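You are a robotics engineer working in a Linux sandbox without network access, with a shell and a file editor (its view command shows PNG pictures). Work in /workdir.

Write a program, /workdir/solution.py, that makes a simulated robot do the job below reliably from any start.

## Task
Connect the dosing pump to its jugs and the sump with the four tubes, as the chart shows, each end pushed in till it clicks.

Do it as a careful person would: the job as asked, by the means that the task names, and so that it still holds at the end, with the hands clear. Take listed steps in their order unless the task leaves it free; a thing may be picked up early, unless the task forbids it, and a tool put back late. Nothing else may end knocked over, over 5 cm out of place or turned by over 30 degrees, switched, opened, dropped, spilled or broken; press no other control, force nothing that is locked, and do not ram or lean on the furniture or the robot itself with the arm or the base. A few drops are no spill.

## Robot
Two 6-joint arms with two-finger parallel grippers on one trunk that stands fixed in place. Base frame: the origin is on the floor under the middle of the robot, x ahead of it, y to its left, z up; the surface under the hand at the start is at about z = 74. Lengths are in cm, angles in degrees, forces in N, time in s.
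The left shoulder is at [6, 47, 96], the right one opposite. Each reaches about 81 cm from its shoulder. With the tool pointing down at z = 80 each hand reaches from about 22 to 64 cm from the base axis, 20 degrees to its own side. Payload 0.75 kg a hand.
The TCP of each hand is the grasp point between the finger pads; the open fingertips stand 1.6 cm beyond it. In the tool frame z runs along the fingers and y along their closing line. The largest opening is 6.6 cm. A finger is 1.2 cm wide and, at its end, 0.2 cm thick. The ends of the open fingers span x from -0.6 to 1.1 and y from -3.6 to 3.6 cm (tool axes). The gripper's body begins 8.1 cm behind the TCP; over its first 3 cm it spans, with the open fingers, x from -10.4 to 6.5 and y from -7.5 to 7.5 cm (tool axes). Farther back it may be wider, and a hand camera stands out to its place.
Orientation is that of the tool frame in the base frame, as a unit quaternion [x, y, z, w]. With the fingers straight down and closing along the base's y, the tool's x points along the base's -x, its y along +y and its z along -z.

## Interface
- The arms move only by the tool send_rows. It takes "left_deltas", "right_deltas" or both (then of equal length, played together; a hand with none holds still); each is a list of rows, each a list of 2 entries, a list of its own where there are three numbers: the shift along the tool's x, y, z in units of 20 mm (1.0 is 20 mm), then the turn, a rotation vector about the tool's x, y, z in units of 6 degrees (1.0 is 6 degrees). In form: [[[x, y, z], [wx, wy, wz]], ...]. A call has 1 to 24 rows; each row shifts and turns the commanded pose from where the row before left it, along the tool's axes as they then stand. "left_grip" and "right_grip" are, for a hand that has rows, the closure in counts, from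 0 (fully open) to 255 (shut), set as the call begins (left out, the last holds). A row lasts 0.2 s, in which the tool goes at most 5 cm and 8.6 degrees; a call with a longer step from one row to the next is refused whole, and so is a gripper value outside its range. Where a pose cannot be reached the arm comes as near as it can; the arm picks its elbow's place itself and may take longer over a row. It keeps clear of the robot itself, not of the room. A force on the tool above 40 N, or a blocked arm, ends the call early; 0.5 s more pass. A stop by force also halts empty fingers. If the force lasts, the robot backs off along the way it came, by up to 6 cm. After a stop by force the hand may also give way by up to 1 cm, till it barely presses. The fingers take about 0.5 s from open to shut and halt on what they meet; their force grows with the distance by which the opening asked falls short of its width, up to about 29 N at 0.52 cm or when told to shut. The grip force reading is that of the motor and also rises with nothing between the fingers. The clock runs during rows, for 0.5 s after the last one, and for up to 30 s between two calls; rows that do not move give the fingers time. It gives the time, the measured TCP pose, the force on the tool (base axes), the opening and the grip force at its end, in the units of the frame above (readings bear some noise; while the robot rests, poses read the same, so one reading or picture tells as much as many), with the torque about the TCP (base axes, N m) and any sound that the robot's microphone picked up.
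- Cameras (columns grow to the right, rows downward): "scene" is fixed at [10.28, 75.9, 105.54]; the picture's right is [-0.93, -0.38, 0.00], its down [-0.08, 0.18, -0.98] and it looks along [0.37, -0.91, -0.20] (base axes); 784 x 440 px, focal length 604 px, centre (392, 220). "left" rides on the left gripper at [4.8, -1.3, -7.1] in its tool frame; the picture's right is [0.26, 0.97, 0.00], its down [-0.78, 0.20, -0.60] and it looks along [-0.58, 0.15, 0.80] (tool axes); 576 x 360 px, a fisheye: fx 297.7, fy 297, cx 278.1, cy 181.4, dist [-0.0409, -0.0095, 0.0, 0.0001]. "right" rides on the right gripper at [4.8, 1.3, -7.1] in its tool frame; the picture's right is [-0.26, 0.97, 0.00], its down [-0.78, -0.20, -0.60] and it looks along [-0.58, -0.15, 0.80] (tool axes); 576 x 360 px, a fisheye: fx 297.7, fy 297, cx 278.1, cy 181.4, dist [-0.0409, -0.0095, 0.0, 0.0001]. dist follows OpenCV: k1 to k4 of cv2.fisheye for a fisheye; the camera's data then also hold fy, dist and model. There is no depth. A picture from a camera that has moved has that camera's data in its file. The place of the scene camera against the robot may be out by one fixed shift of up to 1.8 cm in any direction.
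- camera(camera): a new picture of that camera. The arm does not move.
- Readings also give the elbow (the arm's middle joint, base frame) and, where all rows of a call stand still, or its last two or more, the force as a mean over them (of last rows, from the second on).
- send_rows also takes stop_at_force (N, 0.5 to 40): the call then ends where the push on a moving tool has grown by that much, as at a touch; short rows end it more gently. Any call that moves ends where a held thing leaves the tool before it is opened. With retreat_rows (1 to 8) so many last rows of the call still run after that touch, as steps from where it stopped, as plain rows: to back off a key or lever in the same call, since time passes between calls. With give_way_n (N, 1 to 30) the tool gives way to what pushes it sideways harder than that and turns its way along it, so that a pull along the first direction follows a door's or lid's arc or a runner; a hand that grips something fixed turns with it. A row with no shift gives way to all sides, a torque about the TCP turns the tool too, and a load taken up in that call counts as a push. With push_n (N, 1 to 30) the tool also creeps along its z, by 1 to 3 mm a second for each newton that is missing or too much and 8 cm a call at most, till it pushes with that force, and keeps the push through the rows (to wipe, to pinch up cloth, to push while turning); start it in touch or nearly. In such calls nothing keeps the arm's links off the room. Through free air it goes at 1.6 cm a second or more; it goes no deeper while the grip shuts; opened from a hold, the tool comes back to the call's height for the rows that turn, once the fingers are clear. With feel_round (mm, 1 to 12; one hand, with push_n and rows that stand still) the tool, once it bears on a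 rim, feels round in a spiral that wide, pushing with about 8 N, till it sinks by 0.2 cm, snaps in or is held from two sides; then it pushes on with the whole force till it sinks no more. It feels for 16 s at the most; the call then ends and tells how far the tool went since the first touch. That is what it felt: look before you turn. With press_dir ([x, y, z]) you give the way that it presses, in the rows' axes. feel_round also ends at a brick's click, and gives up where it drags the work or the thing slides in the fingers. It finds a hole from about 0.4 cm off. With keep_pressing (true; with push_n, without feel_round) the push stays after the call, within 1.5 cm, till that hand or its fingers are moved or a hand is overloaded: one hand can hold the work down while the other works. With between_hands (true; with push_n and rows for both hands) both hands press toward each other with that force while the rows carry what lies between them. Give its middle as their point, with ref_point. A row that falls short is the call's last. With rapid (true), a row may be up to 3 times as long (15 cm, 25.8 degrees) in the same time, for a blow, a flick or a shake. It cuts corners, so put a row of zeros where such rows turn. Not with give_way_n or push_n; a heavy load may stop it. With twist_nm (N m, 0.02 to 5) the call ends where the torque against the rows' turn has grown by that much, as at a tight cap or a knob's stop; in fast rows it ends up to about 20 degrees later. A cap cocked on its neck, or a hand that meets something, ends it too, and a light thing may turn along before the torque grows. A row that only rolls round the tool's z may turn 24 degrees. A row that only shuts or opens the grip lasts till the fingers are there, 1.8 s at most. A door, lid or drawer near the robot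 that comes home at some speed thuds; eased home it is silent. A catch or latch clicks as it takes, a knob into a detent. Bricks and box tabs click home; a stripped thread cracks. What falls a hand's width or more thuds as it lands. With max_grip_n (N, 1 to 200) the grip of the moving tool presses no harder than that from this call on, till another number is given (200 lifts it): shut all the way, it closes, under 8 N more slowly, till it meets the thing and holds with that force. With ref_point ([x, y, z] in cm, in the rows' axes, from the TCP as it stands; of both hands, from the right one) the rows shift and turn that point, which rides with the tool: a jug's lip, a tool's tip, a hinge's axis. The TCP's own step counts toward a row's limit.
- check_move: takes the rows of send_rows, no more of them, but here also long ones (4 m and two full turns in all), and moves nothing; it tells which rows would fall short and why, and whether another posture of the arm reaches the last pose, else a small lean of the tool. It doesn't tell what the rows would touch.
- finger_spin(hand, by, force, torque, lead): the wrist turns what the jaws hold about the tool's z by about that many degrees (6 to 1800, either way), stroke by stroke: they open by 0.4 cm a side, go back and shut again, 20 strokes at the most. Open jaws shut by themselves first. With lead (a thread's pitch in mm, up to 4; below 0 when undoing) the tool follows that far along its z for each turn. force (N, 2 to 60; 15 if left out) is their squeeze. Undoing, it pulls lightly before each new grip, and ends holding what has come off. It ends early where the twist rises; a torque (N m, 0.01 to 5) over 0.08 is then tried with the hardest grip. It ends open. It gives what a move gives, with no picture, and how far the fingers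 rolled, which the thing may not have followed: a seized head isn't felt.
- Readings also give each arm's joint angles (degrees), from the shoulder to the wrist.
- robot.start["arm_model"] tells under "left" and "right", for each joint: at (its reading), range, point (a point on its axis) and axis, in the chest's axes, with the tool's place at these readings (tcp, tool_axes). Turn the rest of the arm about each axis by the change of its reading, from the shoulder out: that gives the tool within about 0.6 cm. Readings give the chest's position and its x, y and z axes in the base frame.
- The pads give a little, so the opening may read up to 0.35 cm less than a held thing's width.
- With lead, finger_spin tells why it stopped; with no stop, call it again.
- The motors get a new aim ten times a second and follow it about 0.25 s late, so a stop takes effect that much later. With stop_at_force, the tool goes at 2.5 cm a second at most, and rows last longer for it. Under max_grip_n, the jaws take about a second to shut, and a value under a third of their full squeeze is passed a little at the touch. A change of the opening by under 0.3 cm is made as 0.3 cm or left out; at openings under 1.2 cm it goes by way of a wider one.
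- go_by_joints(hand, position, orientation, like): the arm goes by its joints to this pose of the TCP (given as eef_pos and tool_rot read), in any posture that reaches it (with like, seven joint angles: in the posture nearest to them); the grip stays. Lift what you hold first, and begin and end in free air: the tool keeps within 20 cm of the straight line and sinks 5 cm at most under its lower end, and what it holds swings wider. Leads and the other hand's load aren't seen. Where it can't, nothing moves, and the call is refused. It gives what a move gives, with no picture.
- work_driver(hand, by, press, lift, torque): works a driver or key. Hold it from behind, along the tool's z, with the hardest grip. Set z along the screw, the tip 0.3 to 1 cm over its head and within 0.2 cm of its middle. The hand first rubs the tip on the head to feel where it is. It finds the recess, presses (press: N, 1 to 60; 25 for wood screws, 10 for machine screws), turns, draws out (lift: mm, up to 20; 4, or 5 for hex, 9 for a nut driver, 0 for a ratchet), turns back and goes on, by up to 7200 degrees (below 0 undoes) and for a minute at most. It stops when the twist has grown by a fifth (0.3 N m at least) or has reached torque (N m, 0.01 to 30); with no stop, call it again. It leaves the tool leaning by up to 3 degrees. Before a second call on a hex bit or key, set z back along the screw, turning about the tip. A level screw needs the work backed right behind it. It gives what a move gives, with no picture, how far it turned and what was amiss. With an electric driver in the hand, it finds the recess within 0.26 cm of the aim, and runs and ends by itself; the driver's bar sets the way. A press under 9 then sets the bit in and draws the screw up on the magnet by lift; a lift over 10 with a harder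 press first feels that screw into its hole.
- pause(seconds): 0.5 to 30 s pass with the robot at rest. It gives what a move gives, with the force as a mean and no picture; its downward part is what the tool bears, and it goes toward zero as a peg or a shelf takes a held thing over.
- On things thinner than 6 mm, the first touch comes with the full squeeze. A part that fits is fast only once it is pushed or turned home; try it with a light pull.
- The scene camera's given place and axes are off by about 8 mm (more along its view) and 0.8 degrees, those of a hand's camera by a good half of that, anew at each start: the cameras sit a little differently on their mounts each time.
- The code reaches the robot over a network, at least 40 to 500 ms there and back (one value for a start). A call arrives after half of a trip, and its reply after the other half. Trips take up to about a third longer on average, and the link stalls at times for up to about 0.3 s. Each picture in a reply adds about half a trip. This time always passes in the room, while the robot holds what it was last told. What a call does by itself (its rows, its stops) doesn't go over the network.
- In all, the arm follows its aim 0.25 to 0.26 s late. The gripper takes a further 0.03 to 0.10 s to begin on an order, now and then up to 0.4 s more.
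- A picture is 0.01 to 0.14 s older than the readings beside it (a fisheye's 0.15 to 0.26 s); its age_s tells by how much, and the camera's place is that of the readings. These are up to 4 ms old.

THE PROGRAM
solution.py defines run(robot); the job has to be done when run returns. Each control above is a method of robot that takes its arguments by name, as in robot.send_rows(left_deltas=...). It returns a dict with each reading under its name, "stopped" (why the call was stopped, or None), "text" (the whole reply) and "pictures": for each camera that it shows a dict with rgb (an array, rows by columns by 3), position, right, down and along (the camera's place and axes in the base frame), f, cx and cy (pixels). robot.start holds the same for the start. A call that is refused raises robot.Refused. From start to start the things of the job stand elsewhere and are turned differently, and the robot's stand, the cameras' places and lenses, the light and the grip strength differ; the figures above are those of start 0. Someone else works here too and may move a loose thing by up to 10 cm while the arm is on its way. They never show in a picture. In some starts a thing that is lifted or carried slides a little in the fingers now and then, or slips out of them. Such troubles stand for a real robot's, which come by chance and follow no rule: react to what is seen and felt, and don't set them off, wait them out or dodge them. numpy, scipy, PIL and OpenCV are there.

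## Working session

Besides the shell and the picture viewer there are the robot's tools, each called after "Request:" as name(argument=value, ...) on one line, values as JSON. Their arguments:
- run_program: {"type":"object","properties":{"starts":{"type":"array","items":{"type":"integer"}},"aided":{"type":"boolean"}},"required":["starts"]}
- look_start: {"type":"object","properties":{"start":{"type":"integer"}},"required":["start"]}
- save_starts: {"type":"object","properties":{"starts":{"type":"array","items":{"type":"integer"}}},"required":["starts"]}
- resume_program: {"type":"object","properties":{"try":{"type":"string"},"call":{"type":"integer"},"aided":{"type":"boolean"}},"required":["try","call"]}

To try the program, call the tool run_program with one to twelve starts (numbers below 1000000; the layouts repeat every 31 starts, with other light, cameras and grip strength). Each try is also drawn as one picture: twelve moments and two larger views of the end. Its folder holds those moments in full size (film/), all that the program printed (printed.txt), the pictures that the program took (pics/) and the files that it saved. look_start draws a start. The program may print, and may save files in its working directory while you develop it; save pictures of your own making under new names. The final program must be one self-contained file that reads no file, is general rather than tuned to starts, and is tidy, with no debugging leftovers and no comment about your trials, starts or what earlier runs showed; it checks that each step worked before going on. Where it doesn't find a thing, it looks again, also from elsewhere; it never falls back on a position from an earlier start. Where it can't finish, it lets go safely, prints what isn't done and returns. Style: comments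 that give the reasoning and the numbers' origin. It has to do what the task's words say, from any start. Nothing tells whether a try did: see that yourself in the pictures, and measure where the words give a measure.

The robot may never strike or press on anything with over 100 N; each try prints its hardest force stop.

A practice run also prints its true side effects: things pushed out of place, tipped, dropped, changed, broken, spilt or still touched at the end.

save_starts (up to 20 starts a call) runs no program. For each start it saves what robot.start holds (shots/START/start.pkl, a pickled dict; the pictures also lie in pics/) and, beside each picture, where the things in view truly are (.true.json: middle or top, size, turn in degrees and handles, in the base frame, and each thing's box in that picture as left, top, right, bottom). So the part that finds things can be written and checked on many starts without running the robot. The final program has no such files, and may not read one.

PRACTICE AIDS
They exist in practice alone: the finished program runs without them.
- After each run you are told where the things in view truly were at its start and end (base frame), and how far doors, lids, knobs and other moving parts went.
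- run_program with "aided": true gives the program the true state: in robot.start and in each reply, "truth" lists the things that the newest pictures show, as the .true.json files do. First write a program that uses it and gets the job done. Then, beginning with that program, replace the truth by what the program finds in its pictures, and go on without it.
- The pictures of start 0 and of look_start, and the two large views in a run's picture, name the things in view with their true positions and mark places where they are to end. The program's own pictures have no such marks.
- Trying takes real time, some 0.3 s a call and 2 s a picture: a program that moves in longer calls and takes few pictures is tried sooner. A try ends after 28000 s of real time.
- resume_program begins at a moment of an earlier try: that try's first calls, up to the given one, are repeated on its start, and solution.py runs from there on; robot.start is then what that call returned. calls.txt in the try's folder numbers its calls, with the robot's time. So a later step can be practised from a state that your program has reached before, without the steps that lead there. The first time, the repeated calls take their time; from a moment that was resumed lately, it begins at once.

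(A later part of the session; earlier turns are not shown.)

```bash
cd /workdir && sed -n 14,145p src/p2_see.py; cat src/p3_map.py
```

```text
    flat = pixels.reshape(-1, 2).astype(np.float32)
    padded = np.vstack([flat, np.zeros((-len(flat) % 512, 2), np.float32)]).reshape(-1, 512, 2)
    values = cv2.remap(image, padded, None, cv2.INTER_LINEAR)
    return values.reshape((-1,) + image.shape[2:])[:len(flat)].reshape(pixels.shape[:-1] + image.shape[2:])


class Camera:
    """A hand's fisheye camera: its lens, its nominal mount and its white balance."""

    def __init__(self, arm):
        picture = arm.robot.start["pictures"][arm.hand]
        self.arm = arm
        self.focal = np.array([picture["f"], picture["fy"]])
        self.middle = np.array([picture["cx"], picture["cy"]])
        self.distortion = np.array(picture["dist"])
        u, _, v = np.linalg.svd(np.array([picture["right"], picture["down"], picture["along"]], float).T)
        self.mount_axes = arm.read_axes.T @ u @ v
        self.mount_position = arm.read_axes.T @ (np.array(picture["position"]) - arm.read_position)
        self.gains = None

    def mount(self):
        """The calibrated place and axes of the camera in the tool frame."""
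        errors = self.arm.errors
        return self.mount_position + errors[6:9], turn(errors[9:12]) @ self.mount_axes

    def stretch(self, angle):
        return 1 + np.polyval([*self.distortion[::-1], 0], angle ** 2)

    def project(self, local):
        radius = np.hypot(local[..., 0], local[..., 1]) + 1e-12
        angle = np.arctan2(radius, local[..., 2])
        return local[..., :2] * (angle * self.stretch(angle) / radius)[..., None] * self.focal + self.middle

    def unproject(self, pixels):
        flat = (pixels - self.middle) / self.focal
        radius = np.linalg.norm(flat, axis=-1) + 1e-12
        angle = radius
        for _ in range(8):
            angle = radius / self.stretch(angle)
        return np.concatenate([flat * (np.sin(angle) / radius)[..., None], np.cos(angle)[..., None]], -1)

    def look(self):
        return View(self, self.arm.robot.camera(camera=self.arm.hand)["pictures"][self.arm.hand]["rgb"])


class View:
    """One picture, the pose it was taken from, and maps of what its pixels look like."""

    def __init__(self, camera, rgb):
        self.camera, self.q, self.plugs = camera, camera.arm.q.copy(), {}
        self.place()
        if camera.gains is None:
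            # The strip between the robot and the things is mostly bare table.
            strip = np.array([[x, y, TABLE] for x in np.arange(26, 42, 0.5) for y in np.arange(-35, 35, 0.5)])
            seen = sample(rgb.astype(np.float32), self.project(strip))
            seen = seen[(seen[:, 0] > 90) & (seen.max(1) < 252)]
            camera.gains = TABLE_TINT / np.median(seen / seen[:, :1], 0) if len(seen) else np.ones(3)
        self.image = cv2.GaussianBlur(rgb.astype(np.float32), (0, 0), 0.6) * camera.gains.astype(np.float32)
        red, green, blue = np.moveaxis(self.image, -1, 0)
        self.tint = {"red": red - green, "blue": blue - red}
        self.coloured = {"red": ramp((red - green) / (red + 20), 0.2, 0.45),
                         "blue": ramp((blue - red) / (blue + 20), 0.08, 0.33)}
        self.white = ramp(blue / (red + 1), 0.78, 0.9) * ramp(green, 55, 90) * (1 - self.coloured["blue"])
        self.pale = self.image.min(2)

    def place(self):
        position, axes = self.camera.mount()
        self.centre, self.tool = self.camera.arm.pose(position, self.q)
        self.axes = self.tool @ axes

    def in_tool_frame(self):
        """The same picture for things that ride with the hand."""
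        view = copy.copy(self)
        view.centre, view.axes = self.camera.mount()
        return view

    def project(self, points):
        return self.camera.project((points - self.centre) @ self.axes)

    def rays(self, pixels):
        return self.camera.unproject(pixels) @ self.axes.T

    def on_plane(self, pixels, height):
        rays = self.rays(pixels)
        return self.centre + rays * ((height - self.centre[2]) / rays[..., 2])[..., None]

    def slopes(self, points):
        """Pixels per cm along x, y and z at these points."""
        pixels = self.project(points)
        return np.stack([(self.project(points + e * 0.01) - pixels) * 100 for e in np.eye(3)], -1)

    def normals(self, points, tangents, outward):
        """Picture directions square to the tangents of an edge, on its outward side."""
        slopes = self.slopes(points)
        normals = unit(np.einsum("nij,nj->ni", slopes, tangents)[:, ::-1] * [1, -1])
        return normals * np.sign(np.einsum("ni,nij,nj->n", normals, slopes, outward))[:, None], slopes


def find_edges(image, pixels, normals, reach):
    """How far along each normal the image falls most steeply, and how steeply. In a colour
    image any change counts, and the outermost clear one is taken: a highlight on metal has
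    far steeper edges than the metal's outline."""
    margin = np.ceil(reach) + 1
    steps = np.arange(-margin, margin + 0.01, 0.5)
    profile = sample(image, pixels[:, None] + steps[:, None] * normals[:, None])
    fall, steps = profile[:, :-2] - profile[:, 2:], steps[1:-1]
    if image.ndim == 3:
        fall = np.linalg.norm(fall, axis=-1) / np.sqrt(3)
        fall = np.pad(fall, ((0, 0), (1, 1)), constant_values=np.inf)
        peaks = (fall[:, 1:-1] >= fall[:, :-2]) & (fall[:, 1:-1] > fall[:, 2:])
        fall = fall[:, 1:-1]
        clear = peaks & (fall > np.maximum(5, 0.2 * fall.max(1, keepdims=True)))
        liking = fall * np.exp(-0.5 * (steps / (1.2 * reach)) ** 2) + 1000 * clear * (steps + margin)
    else:
        liking = fall * np.exp(-0.5 * (steps / (1.2 * reach)) ** 2)
    index = np.argmax(liking, 1).clip(1, len(steps) - 2)
    before, peak, after = (fall[np.arange(len(index)), index + k] for k in (-1, 0, 1))
    between = np.clip(0.5 * (before - after) / np.minimum(before - 2 * peak + after, -1e-6), -1, 1)
    inside = ((pixels > 3) & (pixels < np.array(image.shape[1::-1]) - 4)).all(1)
    return steps[index] + 0.5 * between, peak * inside


def robust_step(slopes, misses, weights, prior_slopes, prior_misses, scale):
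    """A least-squares step in which misses far beyond scale count for little."""
    step = np.zeros(slopes.shape[1])
    for _ in range(5):
        w = weights / (1 + ((misses - slopes @ step) / scale) ** 2)
        step = np.linalg.solve(slopes.T @ (slopes * w[:, None]) + prior_slopes.T @ prior_slopes,
                               slopes.T @ (w * misses) + prior_slopes.T @ prior_misses)
    return step


from p2_see import *  # PART

# ---------------------------------------------------------------------------------------
# Calibration: the rings and plugs, seen from many poses, show each arm's errors
# ---------------------------------------------------------------------------------------

# Expected sizes of Arm.errors: the hand lies 2 to 6 degrees from its reading, mostly through
# the wrist joints, and a camera sits about 4 mm and half a degree off on its mount.
ERROR_SPREAD = np.r_[np.radians([1.0, 0.7, 0.7, 3.0, 2.0, 2.0]), [0.4] * 3, np.radians([0.4] * 3), [0.3] * 3]
# The corners of the open fingers that stand out farthest in the picture, in the tool frame.
FINGERTIPS = np.array([[0.77, 3.4, 1.77], [0.77, -3.4, 1.77]])


class Mark:
    """A ring or a lying plug as a point in the room, with the pixels at which views saw it."""

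    def __init__(self, kind, colour, centre, height, height_spread, view, axis=None):
        self.kind, self.colour, self.axis = kind, colour, axis
        self.height, self.height_spread = height, height_spread
        self.sightings = [(view, view.project(centre))]
        self.centre = view.on_plane(self.sightings[0][1], height)


def find_marks(view):
    marks = []
    for colour, on_jug, centre in find_rings(view):
        kind, height, spread = ("jug", JUG_TOP, 0.05) if on_jug else ("port", (PUMP_TOP + SUMP_TOP) / 2, 1.5)
        marks.append(Mark(kind, colour, centre, height, spread, view))
    for colour in COLOURS:
        for plug in find_plugs(view, colour):
            plug = fit_plug([view], plug, UP, (1, 1, 0.01, 15, 1), (2, 1.5, 1.5))
            if plug.score > 0.55:
                marks.append(Mark("plug", colour, plug.centre, TABLE + BODY_RADIUS, 0.1, view, plug.axis))
    return marks


def find_fingertips(views):
    """The fingertips' pixels. The fingers are all that stays dark in one camera's views."""
    light = np.percentile([view.image.mean(2) for view in views], 75, axis=0).astype(np.float32)
    view, window = views[0].in_tool_frame(), np.stack(np.mgrid[-45:45:0.25, -45:45:0.25], -1)
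    found = []
    for tip in FINGERTIPS:
        pixel, beyond = view.project(np.array([tip, tip + [0.1, -0.02 * tip[1], 0.15]]))
        patch = sample(light, pixel + window)
        dark = (pixel + window)[patch <= np.percentile(patch, (3, 80)).mean()]
        found.append(dark[np.argmax(dark @ (beyond - pixel))])
    return np.array(found)


class Calibration:
    """A bundle adjustment of both arms' errors and all marks, grown view by view."""

    def __init__(self, arms, freedom=1.0):
        self.arms, self.views, self.marks, self.fingertips = list(arms), [], [], []
        self.prior = np.concatenate([arm.errors for arm in self.arms])
        self.spread = np.tile(ERROR_SPREAD, 2) * freedom
        self.covariance = np.diag(self.spread ** 2)

    def linearise(self, view, indices):
        """Where marks should appear in a view, how that changes with the unknowns, and how
        many pixels a sighting may be off: a third of a pixel and half a millimetre."""
        arm = view.camera.arm
        points = np.array([self.marks[i].centre for i in indices])
        slopes = view.slopes(points)
        motion = np.zeros((6, 15))
        motion[:, :6] = jacobian(arm.hand, view.q + arm.errors[:6], view.camera.mount()[0])
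        motion[:3, 6:9], motion[3:, 9:12], motion[:3, 12:] = view.tool, view.tool, np.eye(3)
        rows = np.zeros((len(points), 2, 30 + 3 * len(self.marks)))
        first = 15 * self.arms.index(arm)
        for row, index, point, slope in zip(rows, indices, points, slopes):
            row[:, first:first + 15] = -slope @ (motion[:3] + np.cross(motion[3:].T, point - view.centre).T)
            row[:, 30 + 3 * index:33 + 3 * index] = slope
        noise = np.hypot(0.35, 0.05 * view.camera.focal[0] / np.linalg.norm(points - view.centre, axis=1))
        return view.project(points), rows, noise * [1.5 if self.marks[i].kind == "plug" else 1 for i in indices]

    def add_fingertips(self, arm):
        """They tell where the camera sits on its mount far better than things in the room do."""
        views = [view for view in self.views if view.camera.arm is arm]
        self.fingertips.append((views[0], find_fingertips(views)))

    def linearise_fingertips(self, view):
        view = view.in_tool_frame()
        rows = np.zeros((2, 2, 30 + 3 * len(self.marks)))
        first = 15 * self.arms.index(view.camera.arm) + 6
        for row, tip, slope in zip(rows, FINGERTIPS, view.slopes(FINGERTIPS)):
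            row[:, first:first + 6] = -slope @ np.hstack([np.eye(3), np.cross(np.eye(3), tip - view.centre).T])
        return view.project(FINGERTIPS), rows, np.full(2, 0.7)

    def match(self, view, seen):
        """Pairs new sightings with known marks. Like things lie closer together than the pose
        is known at first, so whole sets of pairs are weighed: each pair in turn starts a set,
        and every pair taken narrows down where the others must be."""
        pairs = [(i, j) for i, new in enumerate(seen) for j, old in enumerate(self.marks)
                 if (new.kind, new.colour) == (old.kind, old.colour)
                 and (new.axis is None or new.axis @ old.axis > 0.9)
                 and np.linalg.norm(new.centre - old.centre) < 9]
        if not pairs:
            return {}
        expected, rows, noise = self.linearise(view, [j for _, j in pairs])
        rows = rows.reshape(2 * len(pairs), -1)
        all_misses = (np.array([seen[i].sightings[0][1] for i, _ in pairs]) - expected).ravel()
        all_spread = rows @ self.covariance @ rows.T + np.diag(np.repeat(1.5 * noise, 2) ** 2)
        best = 0, {}
        for k in range(len(pairs)):
            misses, spread, total, chosen = all_misses, all_spread, 0, {}

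            def gain(n):
                # Log odds against a new mark, which could turn up anywhere in 300 x 300 pixels.
                part, miss = spread[2 * n:2 * n + 2, 2 * n:2 * n + 2], misses[2 * n:2 * n + 2]
                return np.log(300 ** 2 / (2 * np.pi * np.sqrt(np.linalg.det(part)))) - miss @ np.linalg.solve(part, miss) / 2

            while k is not None:
                total += gain(k)
                chosen[pairs[k][0]] = pairs[k][1]
                part = slice(2 * k, 2 * k + 2)
                pull = spread[:, part] @ np.linalg.inv(spread[part, part])
                misses, spread = misses - pull @ misses[part], spread - pull @ spread[part]
                gains = {n: gain(n) for n, (i, j) in enumerate(pairs) if i not in chosen and j not in chosen.values()}
                k = max(gains, key=gains.get) if gains and max(gains.values()) > 0 else None
            if total > best[0]:
                best = total, chosen
        return best[1]

    def add(self, view):
        view.place()
        seen = find_marks(view)
        chosen = self.match(view, seen)
        for i, mark in enumerate(seen):
            if i in chosen:
                self.marks[chosen[i]].sightings += mark.sightings
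            else:
                self.marks.append(mark)
        self.views.append(view)
        self.solve()

    def solve(self):
        """Returns the median miss of the sightings, in units of their noise."""
        for _ in range(3):
            size = 30 + 3 * len(self.marks)
            weight = np.r_[self.spread, [s for m in self.marks for s in (30, 30, m.height_spread)]] ** -2.0
            away = np.r_[np.concatenate([arm.errors for arm in self.arms]) - self.prior,
                         [s for m in self.marks for s in (0, 0, m.centre[2] - m.height)]]
            matrix, right, sizes = np.diag(weight), -weight * away, [0.0]
            groups = [(pixels, *self.linearise_fingertips(view)) for view, pixels in self.fingertips]
            for view in self.views:
                seen = {i: pixel for i, m in enumerate(self.marks) for v, pixel in m.sightings if v is view}
                if seen:
                    groups.append((np.array(list(seen.values())), *self.linearise(view, list(seen))))
            for pixels, expected, rows, noise in groups:
                misses, rows = pixels - expected, rows.reshape(-1, size)
                sizes += list(np.linalg.norm(misses, axis=1) / noise)
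                trust = np.repeat(1 / (noise ** 2 + (misses ** 2).sum(1) / 9), 2)
                matrix += rows.T @ (rows * trust[:, None])
                right += rows.T @ (trust * misses.ravel())
            self.covariance = np.linalg.inv(matrix)
            step = self.covariance @ right
            for arm, change in zip(self.arms, step[:30].reshape(2, 15)):
                arm.errors = arm.errors + change
            for mark, change in zip(self.marks, step[30:].reshape(-1, 3)):
                mark.centre = mark.centre + change
            for view in self.views:
                view.place()
        return np.median(sizes)

    def finish(self):
        """Once the heights tell the pump's rings from the sump's, those heights are known exactly."""
        for mark in self.marks:
            if mark.kind == "port" and len(mark.sightings) > 1:
                mark.kind, mark.height = min(("pump", PUMP_TOP), ("sump", SUMP_TOP),
                                             key=lambda top: abs(top[1] - mark.centre[2]))
                mark.height_spread = 0.05
        self.solve()
        return self.solve()
```

```bash
cd /workdir && cat src/p4_room.py
```

```text
from p3_map import *  # PART
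from dbg import note  # DEBUG

# ---------------------------------------------------------------------------------------
# The things on the table, and how near the hand comes to them
# ---------------------------------------------------------------------------------------


class Port:
    def __init__(self, thing, label, colour, offset):
        self.thing, self.colour, self.offset = thing, colour, np.array([*offset, 0.0])
        self.name = f"{thing.name} {label}".strip()
        # The jugs stand to the pump's left, the sump to its right.
        self.side = {"jug": 1, "pump": 0, "sump": -1}[thing.kind]
        self.taken = self.clicked = False

    @property
    def centre(self):
        return self.thing.position + rot_z(self.thing.yaw) @ self.offset


class Thing:
    """A jug, the pump or the sump. Its frame is level with its ports, x pointing to its back;
    boxes are (x from, x to, y from, y to, top) in that frame."""

    def __init__(self, name, kind, top, boxes, ports):
        self.name, self.kind, self.top, self.boxes = name, kind, top, boxes
        self.ports = [Port(self, *port) for port in ports]
        self.position, self.yaw = None, 0.0

    def locate(self, marks):
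        """Lays the pattern of the free ports over the rings found. True if it is there."""
        free = [port for port in self.ports if not port.taken]
        rings = [m for m in marks if m.kind == self.kind and len(m.sightings) > 1]
        pairs = [(port.offset, m.centre, len(m.sightings)) for port in free for m in rings if m.colour == port.colour]
        best = 0, None
        for offset, centre, _ in pairs:
            yaws = [np.radians(bearing(c - centre) - bearing(o - offset)) for o, c, _ in pairs if o is not offset]
            for yaw in [self.yaw] + [wrap(y) for y in yaws if abs(wrap(y)) < 1]:
                fits = [p for p in pairs if np.linalg.norm(rot_z(yaw) @ (p[0] - offset) + centre - p[1]) < 0.5]
                score = len(fits) + sum(p[2] for p in fits) / 1000
                if len(fits) >= min(len(free), 3) and score > best[0]:
                    best = score, fits
        if best[1] is None:
            return False
        offsets, centres = (np.array([fit[i] for fit in best[1]]) for i in (0, 1))
        if len(offsets) > 1:
            a, b = offsets - offsets.mean(0), centres - centres.mean(0)
            self.yaw = np.arctan2(np.cross(a, b)[:, 2].sum(), (a * b).sum())
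        self.position = centres.mean(0) - rot_z(self.yaw) @ offsets.mean(0)
        if self.kind == "jug":
            self.turn_to_lid([view for m in rings if m.colour == free[0].colour for view, _ in m.sightings])
        return True

    def turn_to_lid(self, views):
        """One ring does not show how a jug is turned, but the sides of its coloured lid do."""
        port, yaws = self.ports[0], np.radians(np.arange(-40, 41, 2))
        centre = port.centre
        inside, outside = (np.array([[x, y * sign, 0] for x in np.arange(-5, 5.1, 0.5) for sign in (1, -1)])
                           - port.offset for y in (3.9, 4.6))
        contrast = [sum(sign * sample(view.coloured[port.colour], view.project(centre + side @ rot_z(yaw).T)).sum()
                        for view in views for sign, side in ((1, inside), (-1, outside))) for yaw in yaws]
        self.yaw = yaws[np.argmax(np.convolve(contrast, np.ones(3), "same"))]
        self.position = centre - rot_z(self.yaw) @ port.offset


def box_distance(points, box):
    outside = np.column_stack([np.maximum(box[0] - points[:, 0], points[:, 0] - box[1]),
                               np.maximum(box[2] - points[:, 1], points[:, 1] - box[3]), points[:, 2] - box[4]])
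    return np.linalg.norm(np.maximum(outside, 0), axis=1) + np.minimum(outside.max(1), 0)


def rod_distance(points, start, end):
    share = np.clip((points - start) @ (end - start) / np.sum((end - start) ** 2), 0, 1)
    return np.linalg.norm(points - start - share[:, None] * (end - start), axis=1)


def hand_outline(side, opening):
    """Points over the hand's surface in the tool frame: the tapered fingers, their rail, the
    fisheye camera, the second camera opposite it, and the round body up to the wrist."""
    points = []
    for z in (1.65, 1.1, 0.5, 0, -0.8, -1.7, -2.7, -3.8, -5, -6.3):
        low, high, thick = (np.interp(z, (-5, 0, 1.65), sizes)
                            for sizes in ((-3.1, -0.9, -0.1), (2.7, 1.1, 0.6), (2.7, 0.8, 0.2)))
        points += [(x, sign * (opening / 2 + y), z) for x in np.linspace(low, high, 3)
                   for y in (0, thick) for sign in (1, -1)]
    points += [(x, y, z) for x in (-3.5, -0.6, 2.3) for y in np.linspace(-7.5, 7.5, 9) for z in (-7.5, -10.5)]
    points += [(5.2 + x, y - 1.5 * side, z - 8.3) for x in (-1.3, 1.3) for y in (-1.3, 1.3) for z in (-1.3, 1.3)]
    points += [(x, y, z) for x, z in ((-11.4, -11.4), (-10.4, -9.2), (-8, -10), (-6, -11), (-8, -13.7))
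               for y in (-2.1, 0, 2.1)]
    points += [(4 * np.cos(a), 4 * np.sin(a), z) for a in np.arange(8) * np.pi / 4 for z in (-13, -17, -21, -24)]
    return np.array(points)


# The robot's trunk and its platform, as check_move outlines them.
ROBOT_BODY = [(-30, 12, -40, 40, 125), (-30, 16.5, -60, 60, 83.7)]


def body_distance(arm, q, outline):
    """The robot keeps a hand off its own body by the readings, not by where the hand truly is."""
    position, axes = forward(arm.hand, q)
    return min(box_distance(position + outline @ axes.T, box).min() for box in ROBOT_BODY)


class Room:
    def __init__(self):
        jug = [(-5.5, 5.5, -4.25, 4.25, 0.0), (0.5, 4.8, -2.0, 2.0, 1.3)]
        self.calcium = Thing("calcium jug", "jug", JUG_TOP, jug, [("", "red", (-3.0, 0))])
        self.buffer = Thing("buffer jug", "jug", JUG_TOP, jug, [("", "blue", (-3.0, 0))])
        self.pump = Thing("pump", "pump", PUMP_TOP, [(-5.2, 5.2, -9.5, 9.5, 0.1)],
                          [("A in", "red", (-3.6, 6.9)), ("A out", "red", (-3.6, 2.7)),
                           ("B in", "blue", (-3.6, -2.7)), ("B out", "blue", (-3.6, -6.9))])
        self.sump = Thing("sump", "sump", SUMP_TOP, [(-6.1, 6.1, -10, 10, 0.05)],
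                          [("A", "red", (-4.5, 5.2)), ("B", "blue", (-4.5, -1.2))])
        self.things = [self.calcium, self.buffer, self.pump, self.sump]
        # The chart is added once the pump, which it stands behind, is found.
        self.walls = list(ROBOT_BODY)
        self.plugs = []
        # Grasps (arm, lean, roll) that have failed on the plug now being fitted.
        self.failed = []

    def distance(self, points, skip=None, table=True, loose=True):
        """How far the nearest of these points is from everything but the plug to skip."""
        found = [box_distance(points, wall) for wall in self.walls]
        if table:
            found.append(points[:, 2] - TABLE)
        for thing in self.things:
            if thing.position is not None:
                local = (points - thing.position) @ rot_z(thing.yaw)
                found += [box_distance(local, box) for box in thing.boxes]
                # A seated plug stands 3.3 cm high, and its tube goes on upward for a while.
                found += [rod_distance(points, port.centre, port.centre + 6 * UP) - BODY_RADIUS
                          for port in thing.ports if port.taken and port is not skip]
        return min(np.min(found), self.plug_distance(points, skip) if loose else np.inf)

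    def plug_distance(self, points, skip=None):
        return min((rod_distance(points, plug.at(-0.3), plug.at(1.3)).min() - BODY_RADIUS
                    for plug in self.plugs if plug is not skip), default=np.inf)

    def tube_distance(self, points):
        """A loose tube lies doubled up, running some 17 cm straight back from both its plugs."""
        return min((rod_distance(points, plug.at(-17), plug.at(PIN_TIP)).min() for plug in self.plugs), default=np.inf)

    def clearance(self, arm, q, outline):
        position, axes = arm.pose(ORIGIN, q)
        return min(self.distance(position + outline @ axes.T), body_distance(arm, q, outline))


# The fingers hold a plug by the middle of its body, near their tips, so that they stay off the
# table when taking it and off the port when it is home.
GRIP_POINT = np.array([0.02, 0.0, 1.0])
GRIP_ALONG = 0.45
HELD_WIDTH, SEATED_DEPTH = 1.38, 0.9


def pick_axes(plug, lean, roll):
    downward = unit(-UP + plug.axis * plug.axis[2])
    return grasp_axes(plug.axis, turn(plug.axis * np.radians(roll)) @ downward, lean)


def side_offset(plug, mate):
    """How far the mate lies along the closing line of fingers that take the plug."""
    return (mate.centre - plug.centre) @ pick_axes(plug, 0, 0)[:, 1]


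def ideal_hold(colour, lean):
    """The plug in the tool frame, if it is taken exactly as meant."""
    axis = np.array([np.cos(np.radians(lean)), 0, np.sin(np.radians(lean))])
    return Plug(colour, GRIP_POINT - GRIP_ALONG * axis, axis)


def upright_axes(held, azimuth):
    """Tool axes at which the held plug points straight down and the fingers to that azimuth."""
    across, level = unit(UP - held.axis * held.axis[2]), heading(azimuth)
    return (np.column_stack([-UP, level, np.cross(-UP, level)])
            @ np.array([held.axis, across, np.cross(held.axis, across)]))


def shortfall(value, good, least):
    """A cost: 0 from a good value up, 1 at the least that will do, endless below."""
    return np.inf if value < least else max(0, (good - value) / (good - least)) ** 2


def cross_edges(view, plug):
    """The band's two edges and the tail's end, which show even in deep shadow: their pixels,
    their normals, and how far along those the picture has them (NaN where it has not)."""
    found = []
    for kind in (0, 1, 4):
        image, points, tangents, outward = plug_edges(view, plug)[kind]
        pixels, normals = view.project(points), view.normals(points, tangents, outward)[0]
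        offset, steepness = find_edges(image, pixels, normals, 5)
        found.append(np.column_stack([pixels, normals, np.where(steepness > 1.5, offset, np.nan)]))
    found = np.vstack(found)
    return found[:, :2], found[:, 2:4], found[:, 4]


class Hold:
    """How a plug lies in the fingers, in the tool frame, kept up to date from the pictures."""

    def __init__(self, arm, expected, view):
        self.arm, view = arm, view.in_tool_frame()
        self.check_grip()
        # It may slide along the pads and swing between them, but hardly toward either.
        fits = [fit_plug([view], expected, np.array([0, 1.0, 0]), (0.5, 0.4, 0.08, 10, 2), reaches)
                for reaches in ((5, 3, 2, 1.5, 1.5), (16, 12, 8, 5, 3, 2, 1.5, 1.5))]
        self.plug = self.first = plug = fits[1] if fits[1].score > fits[0].score + 0.05 else fits[0]
        self.edges = cross_edges(view, plug)[2]
        note("held", plug.centre, plug.axis, [f.score for f in fits], plug=plug.moved(*arm.pose()))  # DEBUG
        # In shadow few edges show; a weak fit will do if it is what was expected.
        as_expected = np.linalg.norm(plug.centre - expected.centre) < 0.35 and plug.axis @ expected.axis > 0.995
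        if plug.score < (0.25 if as_expected else 0.42):
            raise Trouble("the plug lies askew in the fingers")

    @property
    def tip(self):
        return self.plug.at(PIN_TIP)

    def check_grip(self):
        if abs(self.arm.opening - HELD_WIDTH) > 0.3:
            raise Trouble("the plug is not in the fingers")

    def shifted(self, swing, slide):
        plug = Plug(self.first.colour, self.first.at(slide) - GRIP_POINT, self.first.axis)
        return plug.moved(GRIP_POINT, rot_y(swing))

    def update(self, view):
        """The first fit, against the plain table, is better than any in the shadow over a port.
        So only the edges' shifts since then are used. The hanging tube often swings the plug by
        some 5 degrees, which shifts the band alone; a slide shifts the tail's end as well."""
        self.check_grip()
        view, results = view.in_tool_frame(), []
        for slide in (0, 0.14, -0.14, 0.28, -0.28, 0.42, -0.42):
            pixels, normals, offsets = cross_edges(view, self.shifted(0, slide))
            misses = np.nan_to_num(offsets - self.edges, nan=99)
            rows = np.column_stack([((cross_edges(view, self.shifted(*step))[0] - pixels) * normals).sum(1) * 100
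                                    for step in np.eye(2) / 100 + [0, slide]])
            spread = (0.15, 0.3) if slide or 1.3 < abs(np.median(misses[-4:])) < 9 else (0.08, 0.015)
            change = robust_step(rows, misses, np.ones(len(rows)), np.diag(1 / np.array(spread)), np.zeros(2), 1.0)
            results.append((np.mean(abs(misses - rows @ change) < 1), tuple(change + [0, slide])))
            if results[-1][0] > 0.65:
                break
        share, change = max(results)
        note("hold change", np.degrees(change[0]), change[1], share)  # DEBUG
        if share < 0.4:
            raise Trouble("the plug has slipped in the fingers")
        self.plug = self.shifted(*change)


def pick_options(room, arm, plug, leans):
    """Ways to take a plug as (cost, lean, roll, opening), best first."""
    options = []
    for lean in leans:
        for roll in (0, 10, -10, 17, -17, 24, -24, 35, -35):
            axes, place = pick_axes(plug, lean, roll), plug.at(GRIP_ALONG)
            q, above = (arm.joints_for(place + UP * h, axes, GRIP_POINT) for h in (0, 8))
            reach = shortfall(min(joint_margin(q), joint_margin(above)), 15, 2)
            if reach == np.inf or abs(q - above).max() > 1:
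                continue
            for opening in (3.2, 2.4, 2.0):
                outline = hand_outline(arm.side, opening)
                points = place + (outline - GRIP_POINT) @ axes.T
                # Fingertips that would meet the table can take the plug a little higher instead.
                low = 2 * shortfall(points[:, 2].min() - TABLE, 0.15, -0.33)
                rest = shortfall(points[outline[:, 2] < -4, 2].min() - TABLE, 1.5, 0.6)
                # Another loose plug may be brushed aside by a fingertip, if there is no better way.
                swept = np.vstack([points + UP * h for h in (0, 1, 4)])
                fingers = np.tile(outline[:, 2] > -4, 3)
                gap = min(room.distance(swept[~fingers], table=False, loose=False), body_distance(arm, q, outline) - 0.4)
                near = shortfall(room.distance(swept[fingers], table=False, loose=False), 1.0, 0.15) + shortfall(gap, 1.8, 0.7)
                # After a failed grasp, take another one, and one with more room round the hand.
                caution = 1.5 * room.failed.count((arm, lean, roll)) + len(room.failed) * max(0, 3.5 - gap)
                cost = (reach + low + rest + 2 * near + 6 * shortfall(room.plug_distance(swept, plug), 0.6, -0.4)
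                        + (roll / 30) ** 2 + 0.5 * (3.2 - opening) ** 2 + caution)
                if cost < np.inf:
                    options.append((cost, lean, roll, opening))
    return sorted(options)


class Lead:
    """How a plug's tube has to run once the plug is in. With the other end in a port already it
    runs to that anchor. Otherwise it should come down at a place of rest, and it curls to the
    side of the fingers (+1 or -1) on which it lay: a tube keeps its bend."""

    def __init__(self, toward, curl=0):
        self.toward, self.curl = toward, curl
        self.anchor = None if curl else toward

    def cost(self, port, azimuth):
        """The tube should neither pass back over the hand nor curl away from where it has to go."""
        way = unit((self.toward - port.centre) * [1, 1, 0])
        cost = 2 * max(0, 0.5 - heading(azimuth) @ way) ** 2
        if self.curl:
            cost += 5 * max(0, 0.7 - heading(azimuth + 90 * self.curl) @ way)
        return cost


def insert_options(room, arm, held, port, lead):
    """Ways to put a held plug into a port as (cost, azimuth), best first."""
    options, tip = [], held.at(PIN_TIP)
    outline = hand_outline(arm.side, 2.6)
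    fingers = outline[:, 2] > -3
    for azimuth in range(-130, 131, 10):
        axes = upright_axes(held, azimuth)
        place = port.centre - UP * SEATED_DEPTH
        q, above = (arm.joints_for(place + UP * h, axes, tip) for h in (0, 7))
        reach = shortfall(min(joint_margin(q), joint_margin(above)), 20, 3)
        if reach == np.inf or abs(q - above).max() > 1:
            continue
        points = place + (outline - tip) @ axes.T
        cost = (reach + lead.cost(port, azimuth) + shortfall(room.distance(points[fingers], skip=port), 0.5, 0.0)
                + 2 * shortfall(room.distance(points[~fingers], skip=port), 2.0, 0.4))
        if cost < np.inf:
            options.append((cost, azimuth))
    return sorted(options)
```

```bash
cd /workdir && sed -n 1,290p src/p5_job.py
```

```text
from p4_room import *  # PART
from dbg import note  # DEBUG

# ---------------------------------------------------------------------------------------
# The job
# ---------------------------------------------------------------------------------------

# Where the left hand looks first; the right hand does the mirror image. Each is a target, the
# distance from it, and the hand's azimuth, tilt and roll: varied, so that every joint's error shows.
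SURVEY = [((36, 12, 74), 36, 0, 0, 0), ((35, -8, 74), 33, -90, 20, -90), ((50, 2, 82), 30, -50, 20, -50),
          ((51, 22, 84), 27, 0, 0, 0), ((47, 32, 84), 27, -30, 10, 60), ((51, 20, 84), 23, -100, 35, 180),
          ((50, -6, 82), 27, -90, 48, 180), ((36, -6, 74), 29, -100, 38, 180), ((31, 14, 74), 30, -110, 30, 180),
          ((46, 30, 84), 25, -90, 25, 0), ((50, -2, 82), 28, -40, 30, 0)]
OPEN = 6.6
USUAL_LEAN = 40
# A 39 cm tube hangs clear of the table from this height, and is let down this far from its port.
HANG_HEIGHT, HANG_OUT = 111.0, 11.0
# With one plug in that port, the other stands this far off, propped on its pin and turned aside.
REST_DISTANCE, REST_DIP, REST_TURN = 15.5, np.radians(34), 50


class PlugGone(Trouble):
    """A plug is not seen where it should be."""


class PortGone(Trouble):
    """A port is not seen where it should be."""


class Job:
    def __init__(self, robot):
        self.robot, self.room = robot, Room()
        self.left, self.right = self.arms = [Arm(robot, hand) for hand in SIDE]
        self.cameras = {arm: Camera(arm) for arm in self.arms}
        self.parked = set()

    # ---- moving and looking ----

    def go(self, arm, goal, point=ORIGIN, **options):
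        """A move through free air, on the lowest arch that keeps clear of everything."""
        outline = hand_outline(arm.side, max(arm.opening, options.get("grip", 0)))
        ends = min(2.5, *(self.room.clearance(arm, q, outline) for q in (arm.q, goal)))
        best = -np.inf, None
        for forth, lift in ((0, 0), (0, 4), (0, 8), (0, 13), (0, 20), (5, 8), (9, 14), (14, 22), (-6, 10)):
            path = arm.route(arm.q, goal, point, (forth, 0, lift))
            room_left = min(self.room.clearance(arm, q, outline) for q in path) - lift / 1000
            if room_left > best[0] and min(map(joint_margin, path[:-1]), default=0) > -8:
                best = room_left, path
            if best[0] > ends - 0.3:
                break
        if best[0] < min(ends - 0.3, 0.5):
            raise Trouble(f"no clear way for the {arm.hand} arm")
        arm.travel(best[1], **options)

    def use(self, arm):
        """Only one arm is ever over the table; the other waits by its shoulder."""
        for other in self.arms:
            if other is not arm:
                self.park(other)
        self.parked.discard(arm)

    def park(self, arm):
        if arm not in self.parked:
            goal = arm.joints_for(np.array([22.0, 42 * arm.side, 106]), FINGERS_DOWN)
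            try:
                self.go(arm, goal, grip=OPEN)
            except Trouble:
                self.rise(arm, 12)
                self.go(arm, arm.joints_for(np.array([36.0, 22 * arm.side, 106]), FINGERS_DOWN), grip=OPEN)
                self.go(arm, goal)
            self.parked.add(arm)

    def look(self, arm):
        return self.cameras[arm].look()

    def viewpoint(self, arm, target, distance, azimuth, tilt, roll):
        """Joint angles that put the target just beyond the fingertips in the picture."""
        axes = rot_z(np.radians(azimuth)) @ rot_y(-np.radians(tilt)) @ FINGERS_DOWN @ rot_z(np.radians(roll))
        sight = axes @ unit(np.array([-0.42, 0.11 * arm.side, 0.9]))
        return arm.joints_for(target - sight * distance, axes, self.cameras[arm].mount()[0]), sight

    def look_at(self, arm, target, distance, earlier=()):
        """A steep, unobstructed view of a target, from a direction unlike the earlier views'."""
        self.use(arm)
        outline, options = hand_outline(arm.side, OPEN), []
        for azimuth in range(-150, 151, 30):
            for tilt in (0, 20, 40):
                for roll in (0, 90, 180, -90) if tilt else (0,):
                    q, sight = self.viewpoint(arm, target, distance, azimuth, tilt, roll)
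                    if joint_margin(q) > 5 and sight[2] < -0.75:
                        apart = min((np.degrees(np.arccos(min(1, sight @ unit(target - view.centre))))
                                     for view in earlier), default=90)
                        # From behind, a plug that hangs from a port would be seen end-on.
                        options.append((0.3 * abs(q - arm.q).max() + 3 * (1 + sight[2]) + 3 * shortfall(apart, 35, 0)
                                        + 2 * max(0, -sight[0]), q, sight))
        for _, q, sight in sorted(options, key=lambda option: option[0]):
            line = target - sight * np.arange(7, distance, 1.0)[:, None]
            if self.room.clearance(arm, q, outline) > 4 and self.room.distance(line) > 1.5:
                self.go(arm, q, grip=OPEN)
                return self.look(arm)
        raise Trouble(f"the {arm.hand} hand has no view of {np.round(target)}")

    def nearer_arm(self, point):
        return self.left if point[1] > 0 else self.right

    # ---- finding things ----

    def survey(self):
        """Calibrates both arms and finds the jugs, the pump, the sump and the plugs."""
        calibration = Calibration(self.arms)
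        for arm in self.arms:
            self.use(arm)
            for target, distance, azimuth, tilt, roll in SURVEY:
                s = arm.side
                q, _ = self.viewpoint(arm, np.array(target) * [1, s, 1], distance, azimuth * s, tilt, roll * s)
                self.go(arm, q, grip=OPEN)
                calibration.add(self.look(arm))
            calibration.add_fingertips(arm)
        miss = calibration.finish()
        note("survey", miss, [(m.kind, len(m.sightings)) for m in calibration.marks])  # DEBUG
        note("plugs", [(m.colour, m.centre, bearing(m.axis)) for m in calibration.marks if m.kind == "plug"])  # DEBUG
        if miss > 1.5:
            raise Trouble("the pictures do not agree with each other")
        self.room.plugs = [Plug(m.colour, m.centre, m.axis) for m in calibration.marks
                           if m.kind == "plug" and len(m.sightings) > 1]
        missing = [thing for thing in self.room.things if not thing.locate(calibration.marks)]
        # The things stand in a row from left to right, which says where to look for one.
        for thing, y in zip(self.room.things, (26, 13, -5, -27)):
            if thing in missing:
                self.find_thing(thing, np.array([50.0, y, thing.top]))
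        x, y, _ = self.room.pump.position
        self.room.walls.append((x + 13, x + 40, y - 25, y + 25, 101))

    def find_thing(self, thing, around):
        """Looks for a thing from several sides, at a place first and then round about it."""
        calibration, views = Calibration(self.arms, freedom=0.02), []
        for shift in ((0, 0), (0, 0), (0, 9), (0, -9), (7, 0), (-7, 0), (0, 9), (0, -9)):
            target = around + [*shift, 0]
            try:
                views.append(self.look_at(self.nearer_arm(around), target, 28, views[-2:]))
            except Trouble:
                continue
            calibration.add(views[-1])
            calibration.finish()
            if thing.locate(calibration.marks):
                return
        raise Trouble(f"the {thing.name} is not to be found")

    def find_new(self, colour, expected, count):
        """So many free plugs, the nearest to a place, that belong to none of the tubes still waiting.
        The other tube of a colour lies the opposite way round, even if it has been pushed."""
        views, best, arm = [], [], self.nearer_arm(expected)
        seated = [port.centre for thing in self.room.things for port in thing.ports if port.taken]
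        for shift in ((0, 0), (0, 0), (0, 0), (0, 8), (0, -8), (7, 0), (-5, 0), (0, 14), (0, -14), (8, 8), (8, -8)):
            try:
                views.append(self.look_at(arm, np.r_[expected[:2] + shift, TABLE + 1], 27, views[-2:]))
            except Trouble:
                continue
            plugs = [p for p in see_plugs(views, colour, expected)
                     if all(np.linalg.norm(p.centre - centre) > 2.5 for centre in seated)
                     and not any(old.colour == colour and np.linalg.norm(p.centre - old.centre) < 12
                                 and p.axis @ old.axis > 0.7 for old in self.room.plugs)]
            note("new?", [(p.centre, p.axis, p.score) for p in plugs])  # DEBUG
            best = max(plugs, best, key=len)
            if len(best) >= (count if len(views) < 5 else 1):
                return sorted(best, key=lambda p: np.linalg.norm(p.centre - expected))[:count]
        raise Trouble(f"the {colour} plug is not to be found")

    # ---- taking a plug and laying it down ----

    def pick(self, arm, plug, lean, roll, opening):
        """Takes a plug and lifts it a little. Returns how it lies in the fingers."""
        self.use(arm)
        known, views = plug, []
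        spread = (1, 1, 0.1, 15, 2) if abs(plug.axis[2]) < 0.1 else (1, 1, 0.5, 15, 15)
        for height in (11, 5):
            goal = arm.joints_for(plug.at(GRIP_ALONG) + UP * height, pick_axes(plug, lean, roll), GRIP_POINT)
            if joint_margin(goal) < 0:
                continue
            self.go(arm, goal, GRIP_POINT, grip=OPEN if height > 6 else opening, rest=2)
            views.append(self.look(arm))
            guesses = [plug]
            if len(views) == 1:
                guesses += find_plugs(views[0], plug.colour, [np.degrees(plug.dip)],
                                      plug.centre[2] - rest_height(plug.dip), (plug.centre, 1.8), 0.25)[:2]
            plug = max((fit_plug(views, guess, UP, spread, (6, 4, 3, 2, 1.5, 1.5)) for guess in guesses),
                       key=lambda fit: fit.score - 0.15 * np.linalg.norm(fit.centre - known.centre))
            note("pick view", plug.centre - known.centre, plug.axis, plug.score, plug=plug)  # DEBUG
            if plug.score < 0.45 or plug.axis @ known.axis < 0.9 or np.linalg.norm(plug.centre - known.centre) > 1.4:
                raise PlugGone("the plug does not lie as it did")
        axes, place = pick_axes(plug, lean, roll), plug.at(GRIP_ALONG)
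        points = place + (hand_outline(arm.side, opening) - GRIP_POINT) @ axes.T
        if self.room.distance(points, table=False, loose=False) < 0.1:
            raise Trouble("the plug lies nearer to something than it seemed")
        place = place + UP * max(0, TABLE + 0.08 - points[:, 2].min())
        arm.move(place + UP * 2.5, axes, GRIP_POINT)
        for height in (1.3, 0.5, 0, 0):
            arm.nudge(place + UP * height, GRIP_POINT, free=height > 0)
            if np.linalg.norm(arm.pose(GRIP_POINT)[0] - place - UP * height) > 0.55:
                raise Trouble("the hand met something on its way down")
        position, now = arm.pose()
        held = plug.moved(-now.T @ position, now.T)
        arm.set_grip(0)
        # The pads close on the plug's sides, which centres it and squares it between them.
        held = Plug(plug.colour, held.centre * [1, 0, 1], unit(held.axis * [1, 0, 1]))
        note("closed", arm.opening, held.centre, held.axis)  # DEBUG
        arm.move(place + UP * 4, axes, GRIP_POINT)
        return Hold(arm, held, self.look(arm))

    def let_go(self, arm):
        """Opens just enough to clear the plug and draws the fingers back along their length."""
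        arm.relax()
        arm.set_grip(2.6)
        position, axes = arm.pose()
        for way in (-axes[:, 2] * 3, -axes[:, 2] * 9):
            goal = arm.joints_for(position + way, axes)
            if joint_margin(goal) > 0:
                arm.travel(arm.route(arm.q, goal, ORIGIN), step=1.5)

    def rise(self, arm, height):
        """Goes straight up, as far toward that height as the arm reaches."""
        position, axes = arm.pose()
        for part in (1, 0.6, 0.3):
            goal = arm.joints_for(position + UP * height * part, axes)
            if joint_margin(goal) > 0 and abs(goal - arm.q).max() < 1:
                arm.travel(arm.route(arm.q, goal, ORIGIN), step=2.5)
                return

    def lay_down(self, arm, held, port, lead, mate=None):
        """Lays the held plug on the table, in the open, where the usual grasp can take it to a
        port, and not across its mate if that still lies beside it."""
        now = held.moved(*arm.pose())
        lean = np.degrees(np.arcsin(held.axis[2]))
        spots = []
        for x in range(26, 44, 2):
            for y in np.arange(-12, 13, 3) + np.clip(now.centre[1], -26, 26):
                for swing in (0, 15, -15, *range(30, 331, 30)):
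                    laid = Plug(held.colour, np.array([x, y, TABLE + BODY_RADIUS]), heading(bearing(now.axis) + swing))
                    cost = np.linalg.norm((laid.centre - now.centre)[:2]) / 15 - laid.axis @ now.axis
                    if lead.anchor is not None:
                        span = (laid.centre - lead.anchor) * [1, 1, 0]
                        cost += shortfall(-np.linalg.norm(span), -18, -25) - 2 * laid.axis @ unit(span)
                    if mate is not None:
                        cost += shortfall(lead.curl * side_offset(laid, mate), 4, 2)
                    spots.append((cost, laid))
        options = []
        for cost, laid in sorted(spots, key=lambda spot: spot[0])[:250]:
            cost += 2 * shortfall(self.room.distance(np.array([laid.at(-1), laid.at(2)]), table=False), 4, 1.5)
            if cost == np.inf or any(cost > option[0] for option in options):
                continue
            puts = pick_options(self.room, arm, laid, [np.clip(lean, -15, 42)])
            if puts:
                ways = self.ways_to_connect(laid, port, lead, [USUAL_LEAN])
                options.append((cost + puts[0][0] + (ways[0][0] if ways else 9), laid, puts[0][1:3]))
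        if not options:
            raise Trouble("there is no room to lay the plug down")
        _, laid, grasp = min(options, key=lambda option: option[0])
        note("lay down", laid.centre, laid.axis, grasp)  # DEBUG
        axes = pick_axes(laid, *grasp)
        self.go(arm, arm.joints_for(laid.centre + UP * 3, axes, held.centre), held.centre, step=2)
        arm.move(laid.centre + UP * 0.5, axes, held.centre, step=1)
        self.let_go(arm)
        return laid.centre

    # ---- putting a plug into a port ----

    def rest_place(self, first, second, curl):
        """Where a tube's free end should come to lie once the other is in the first port: in
        the open, where some arm can take it and bring it to the second port."""
        options = []
        for angle in range(-20, 41, 10):
            centre = first.centre + heading(180 + first.side * angle) * REST_DISTANCE
            centre[2] = TABLE + rest_height(REST_DIP)
            axis = heading(180 + first.side * angle + curl * REST_TURN) * np.cos(REST_DIP) - UP * np.sin(REST_DIP)
            ways = self.ways_to_connect(Plug(first.colour, centre, axis), second, Lead(first.centre), [USUAL_LEAN])
            # The table ends at about x = 21, and the plug first touches down 6 cm farther out.
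            crowding = ((max(0, 10 - self.room.distance(centre[None] + UP, table=False, loose=False)) / 3) ** 2
                        + (max(0, 5 - self.room.tube_distance(centre[None])) / 5) ** 2
                        + (max(0, 31 - centre[0]) / 2) ** 2)
            options.append((min(ways[0][0] if ways else 3, 3) + crowding + ((angle - 10) / 20) ** 2, tuple(centre)))
        return np.array(min(options)[1])

    def ways_to_connect(self, plug, port, lead, leans):
        """Ways to take a plug to a port as (cost, arm, (lean, roll, opening)), best first."""
        ways = []
        for arm in self.arms:
            for lean in leans:
                picks = pick_options(self.room, arm, plug, [lean])
                puts = picks and insert_options(self.room, arm, ideal_hold(plug.colour, lean), port, lead)
                if puts:
```

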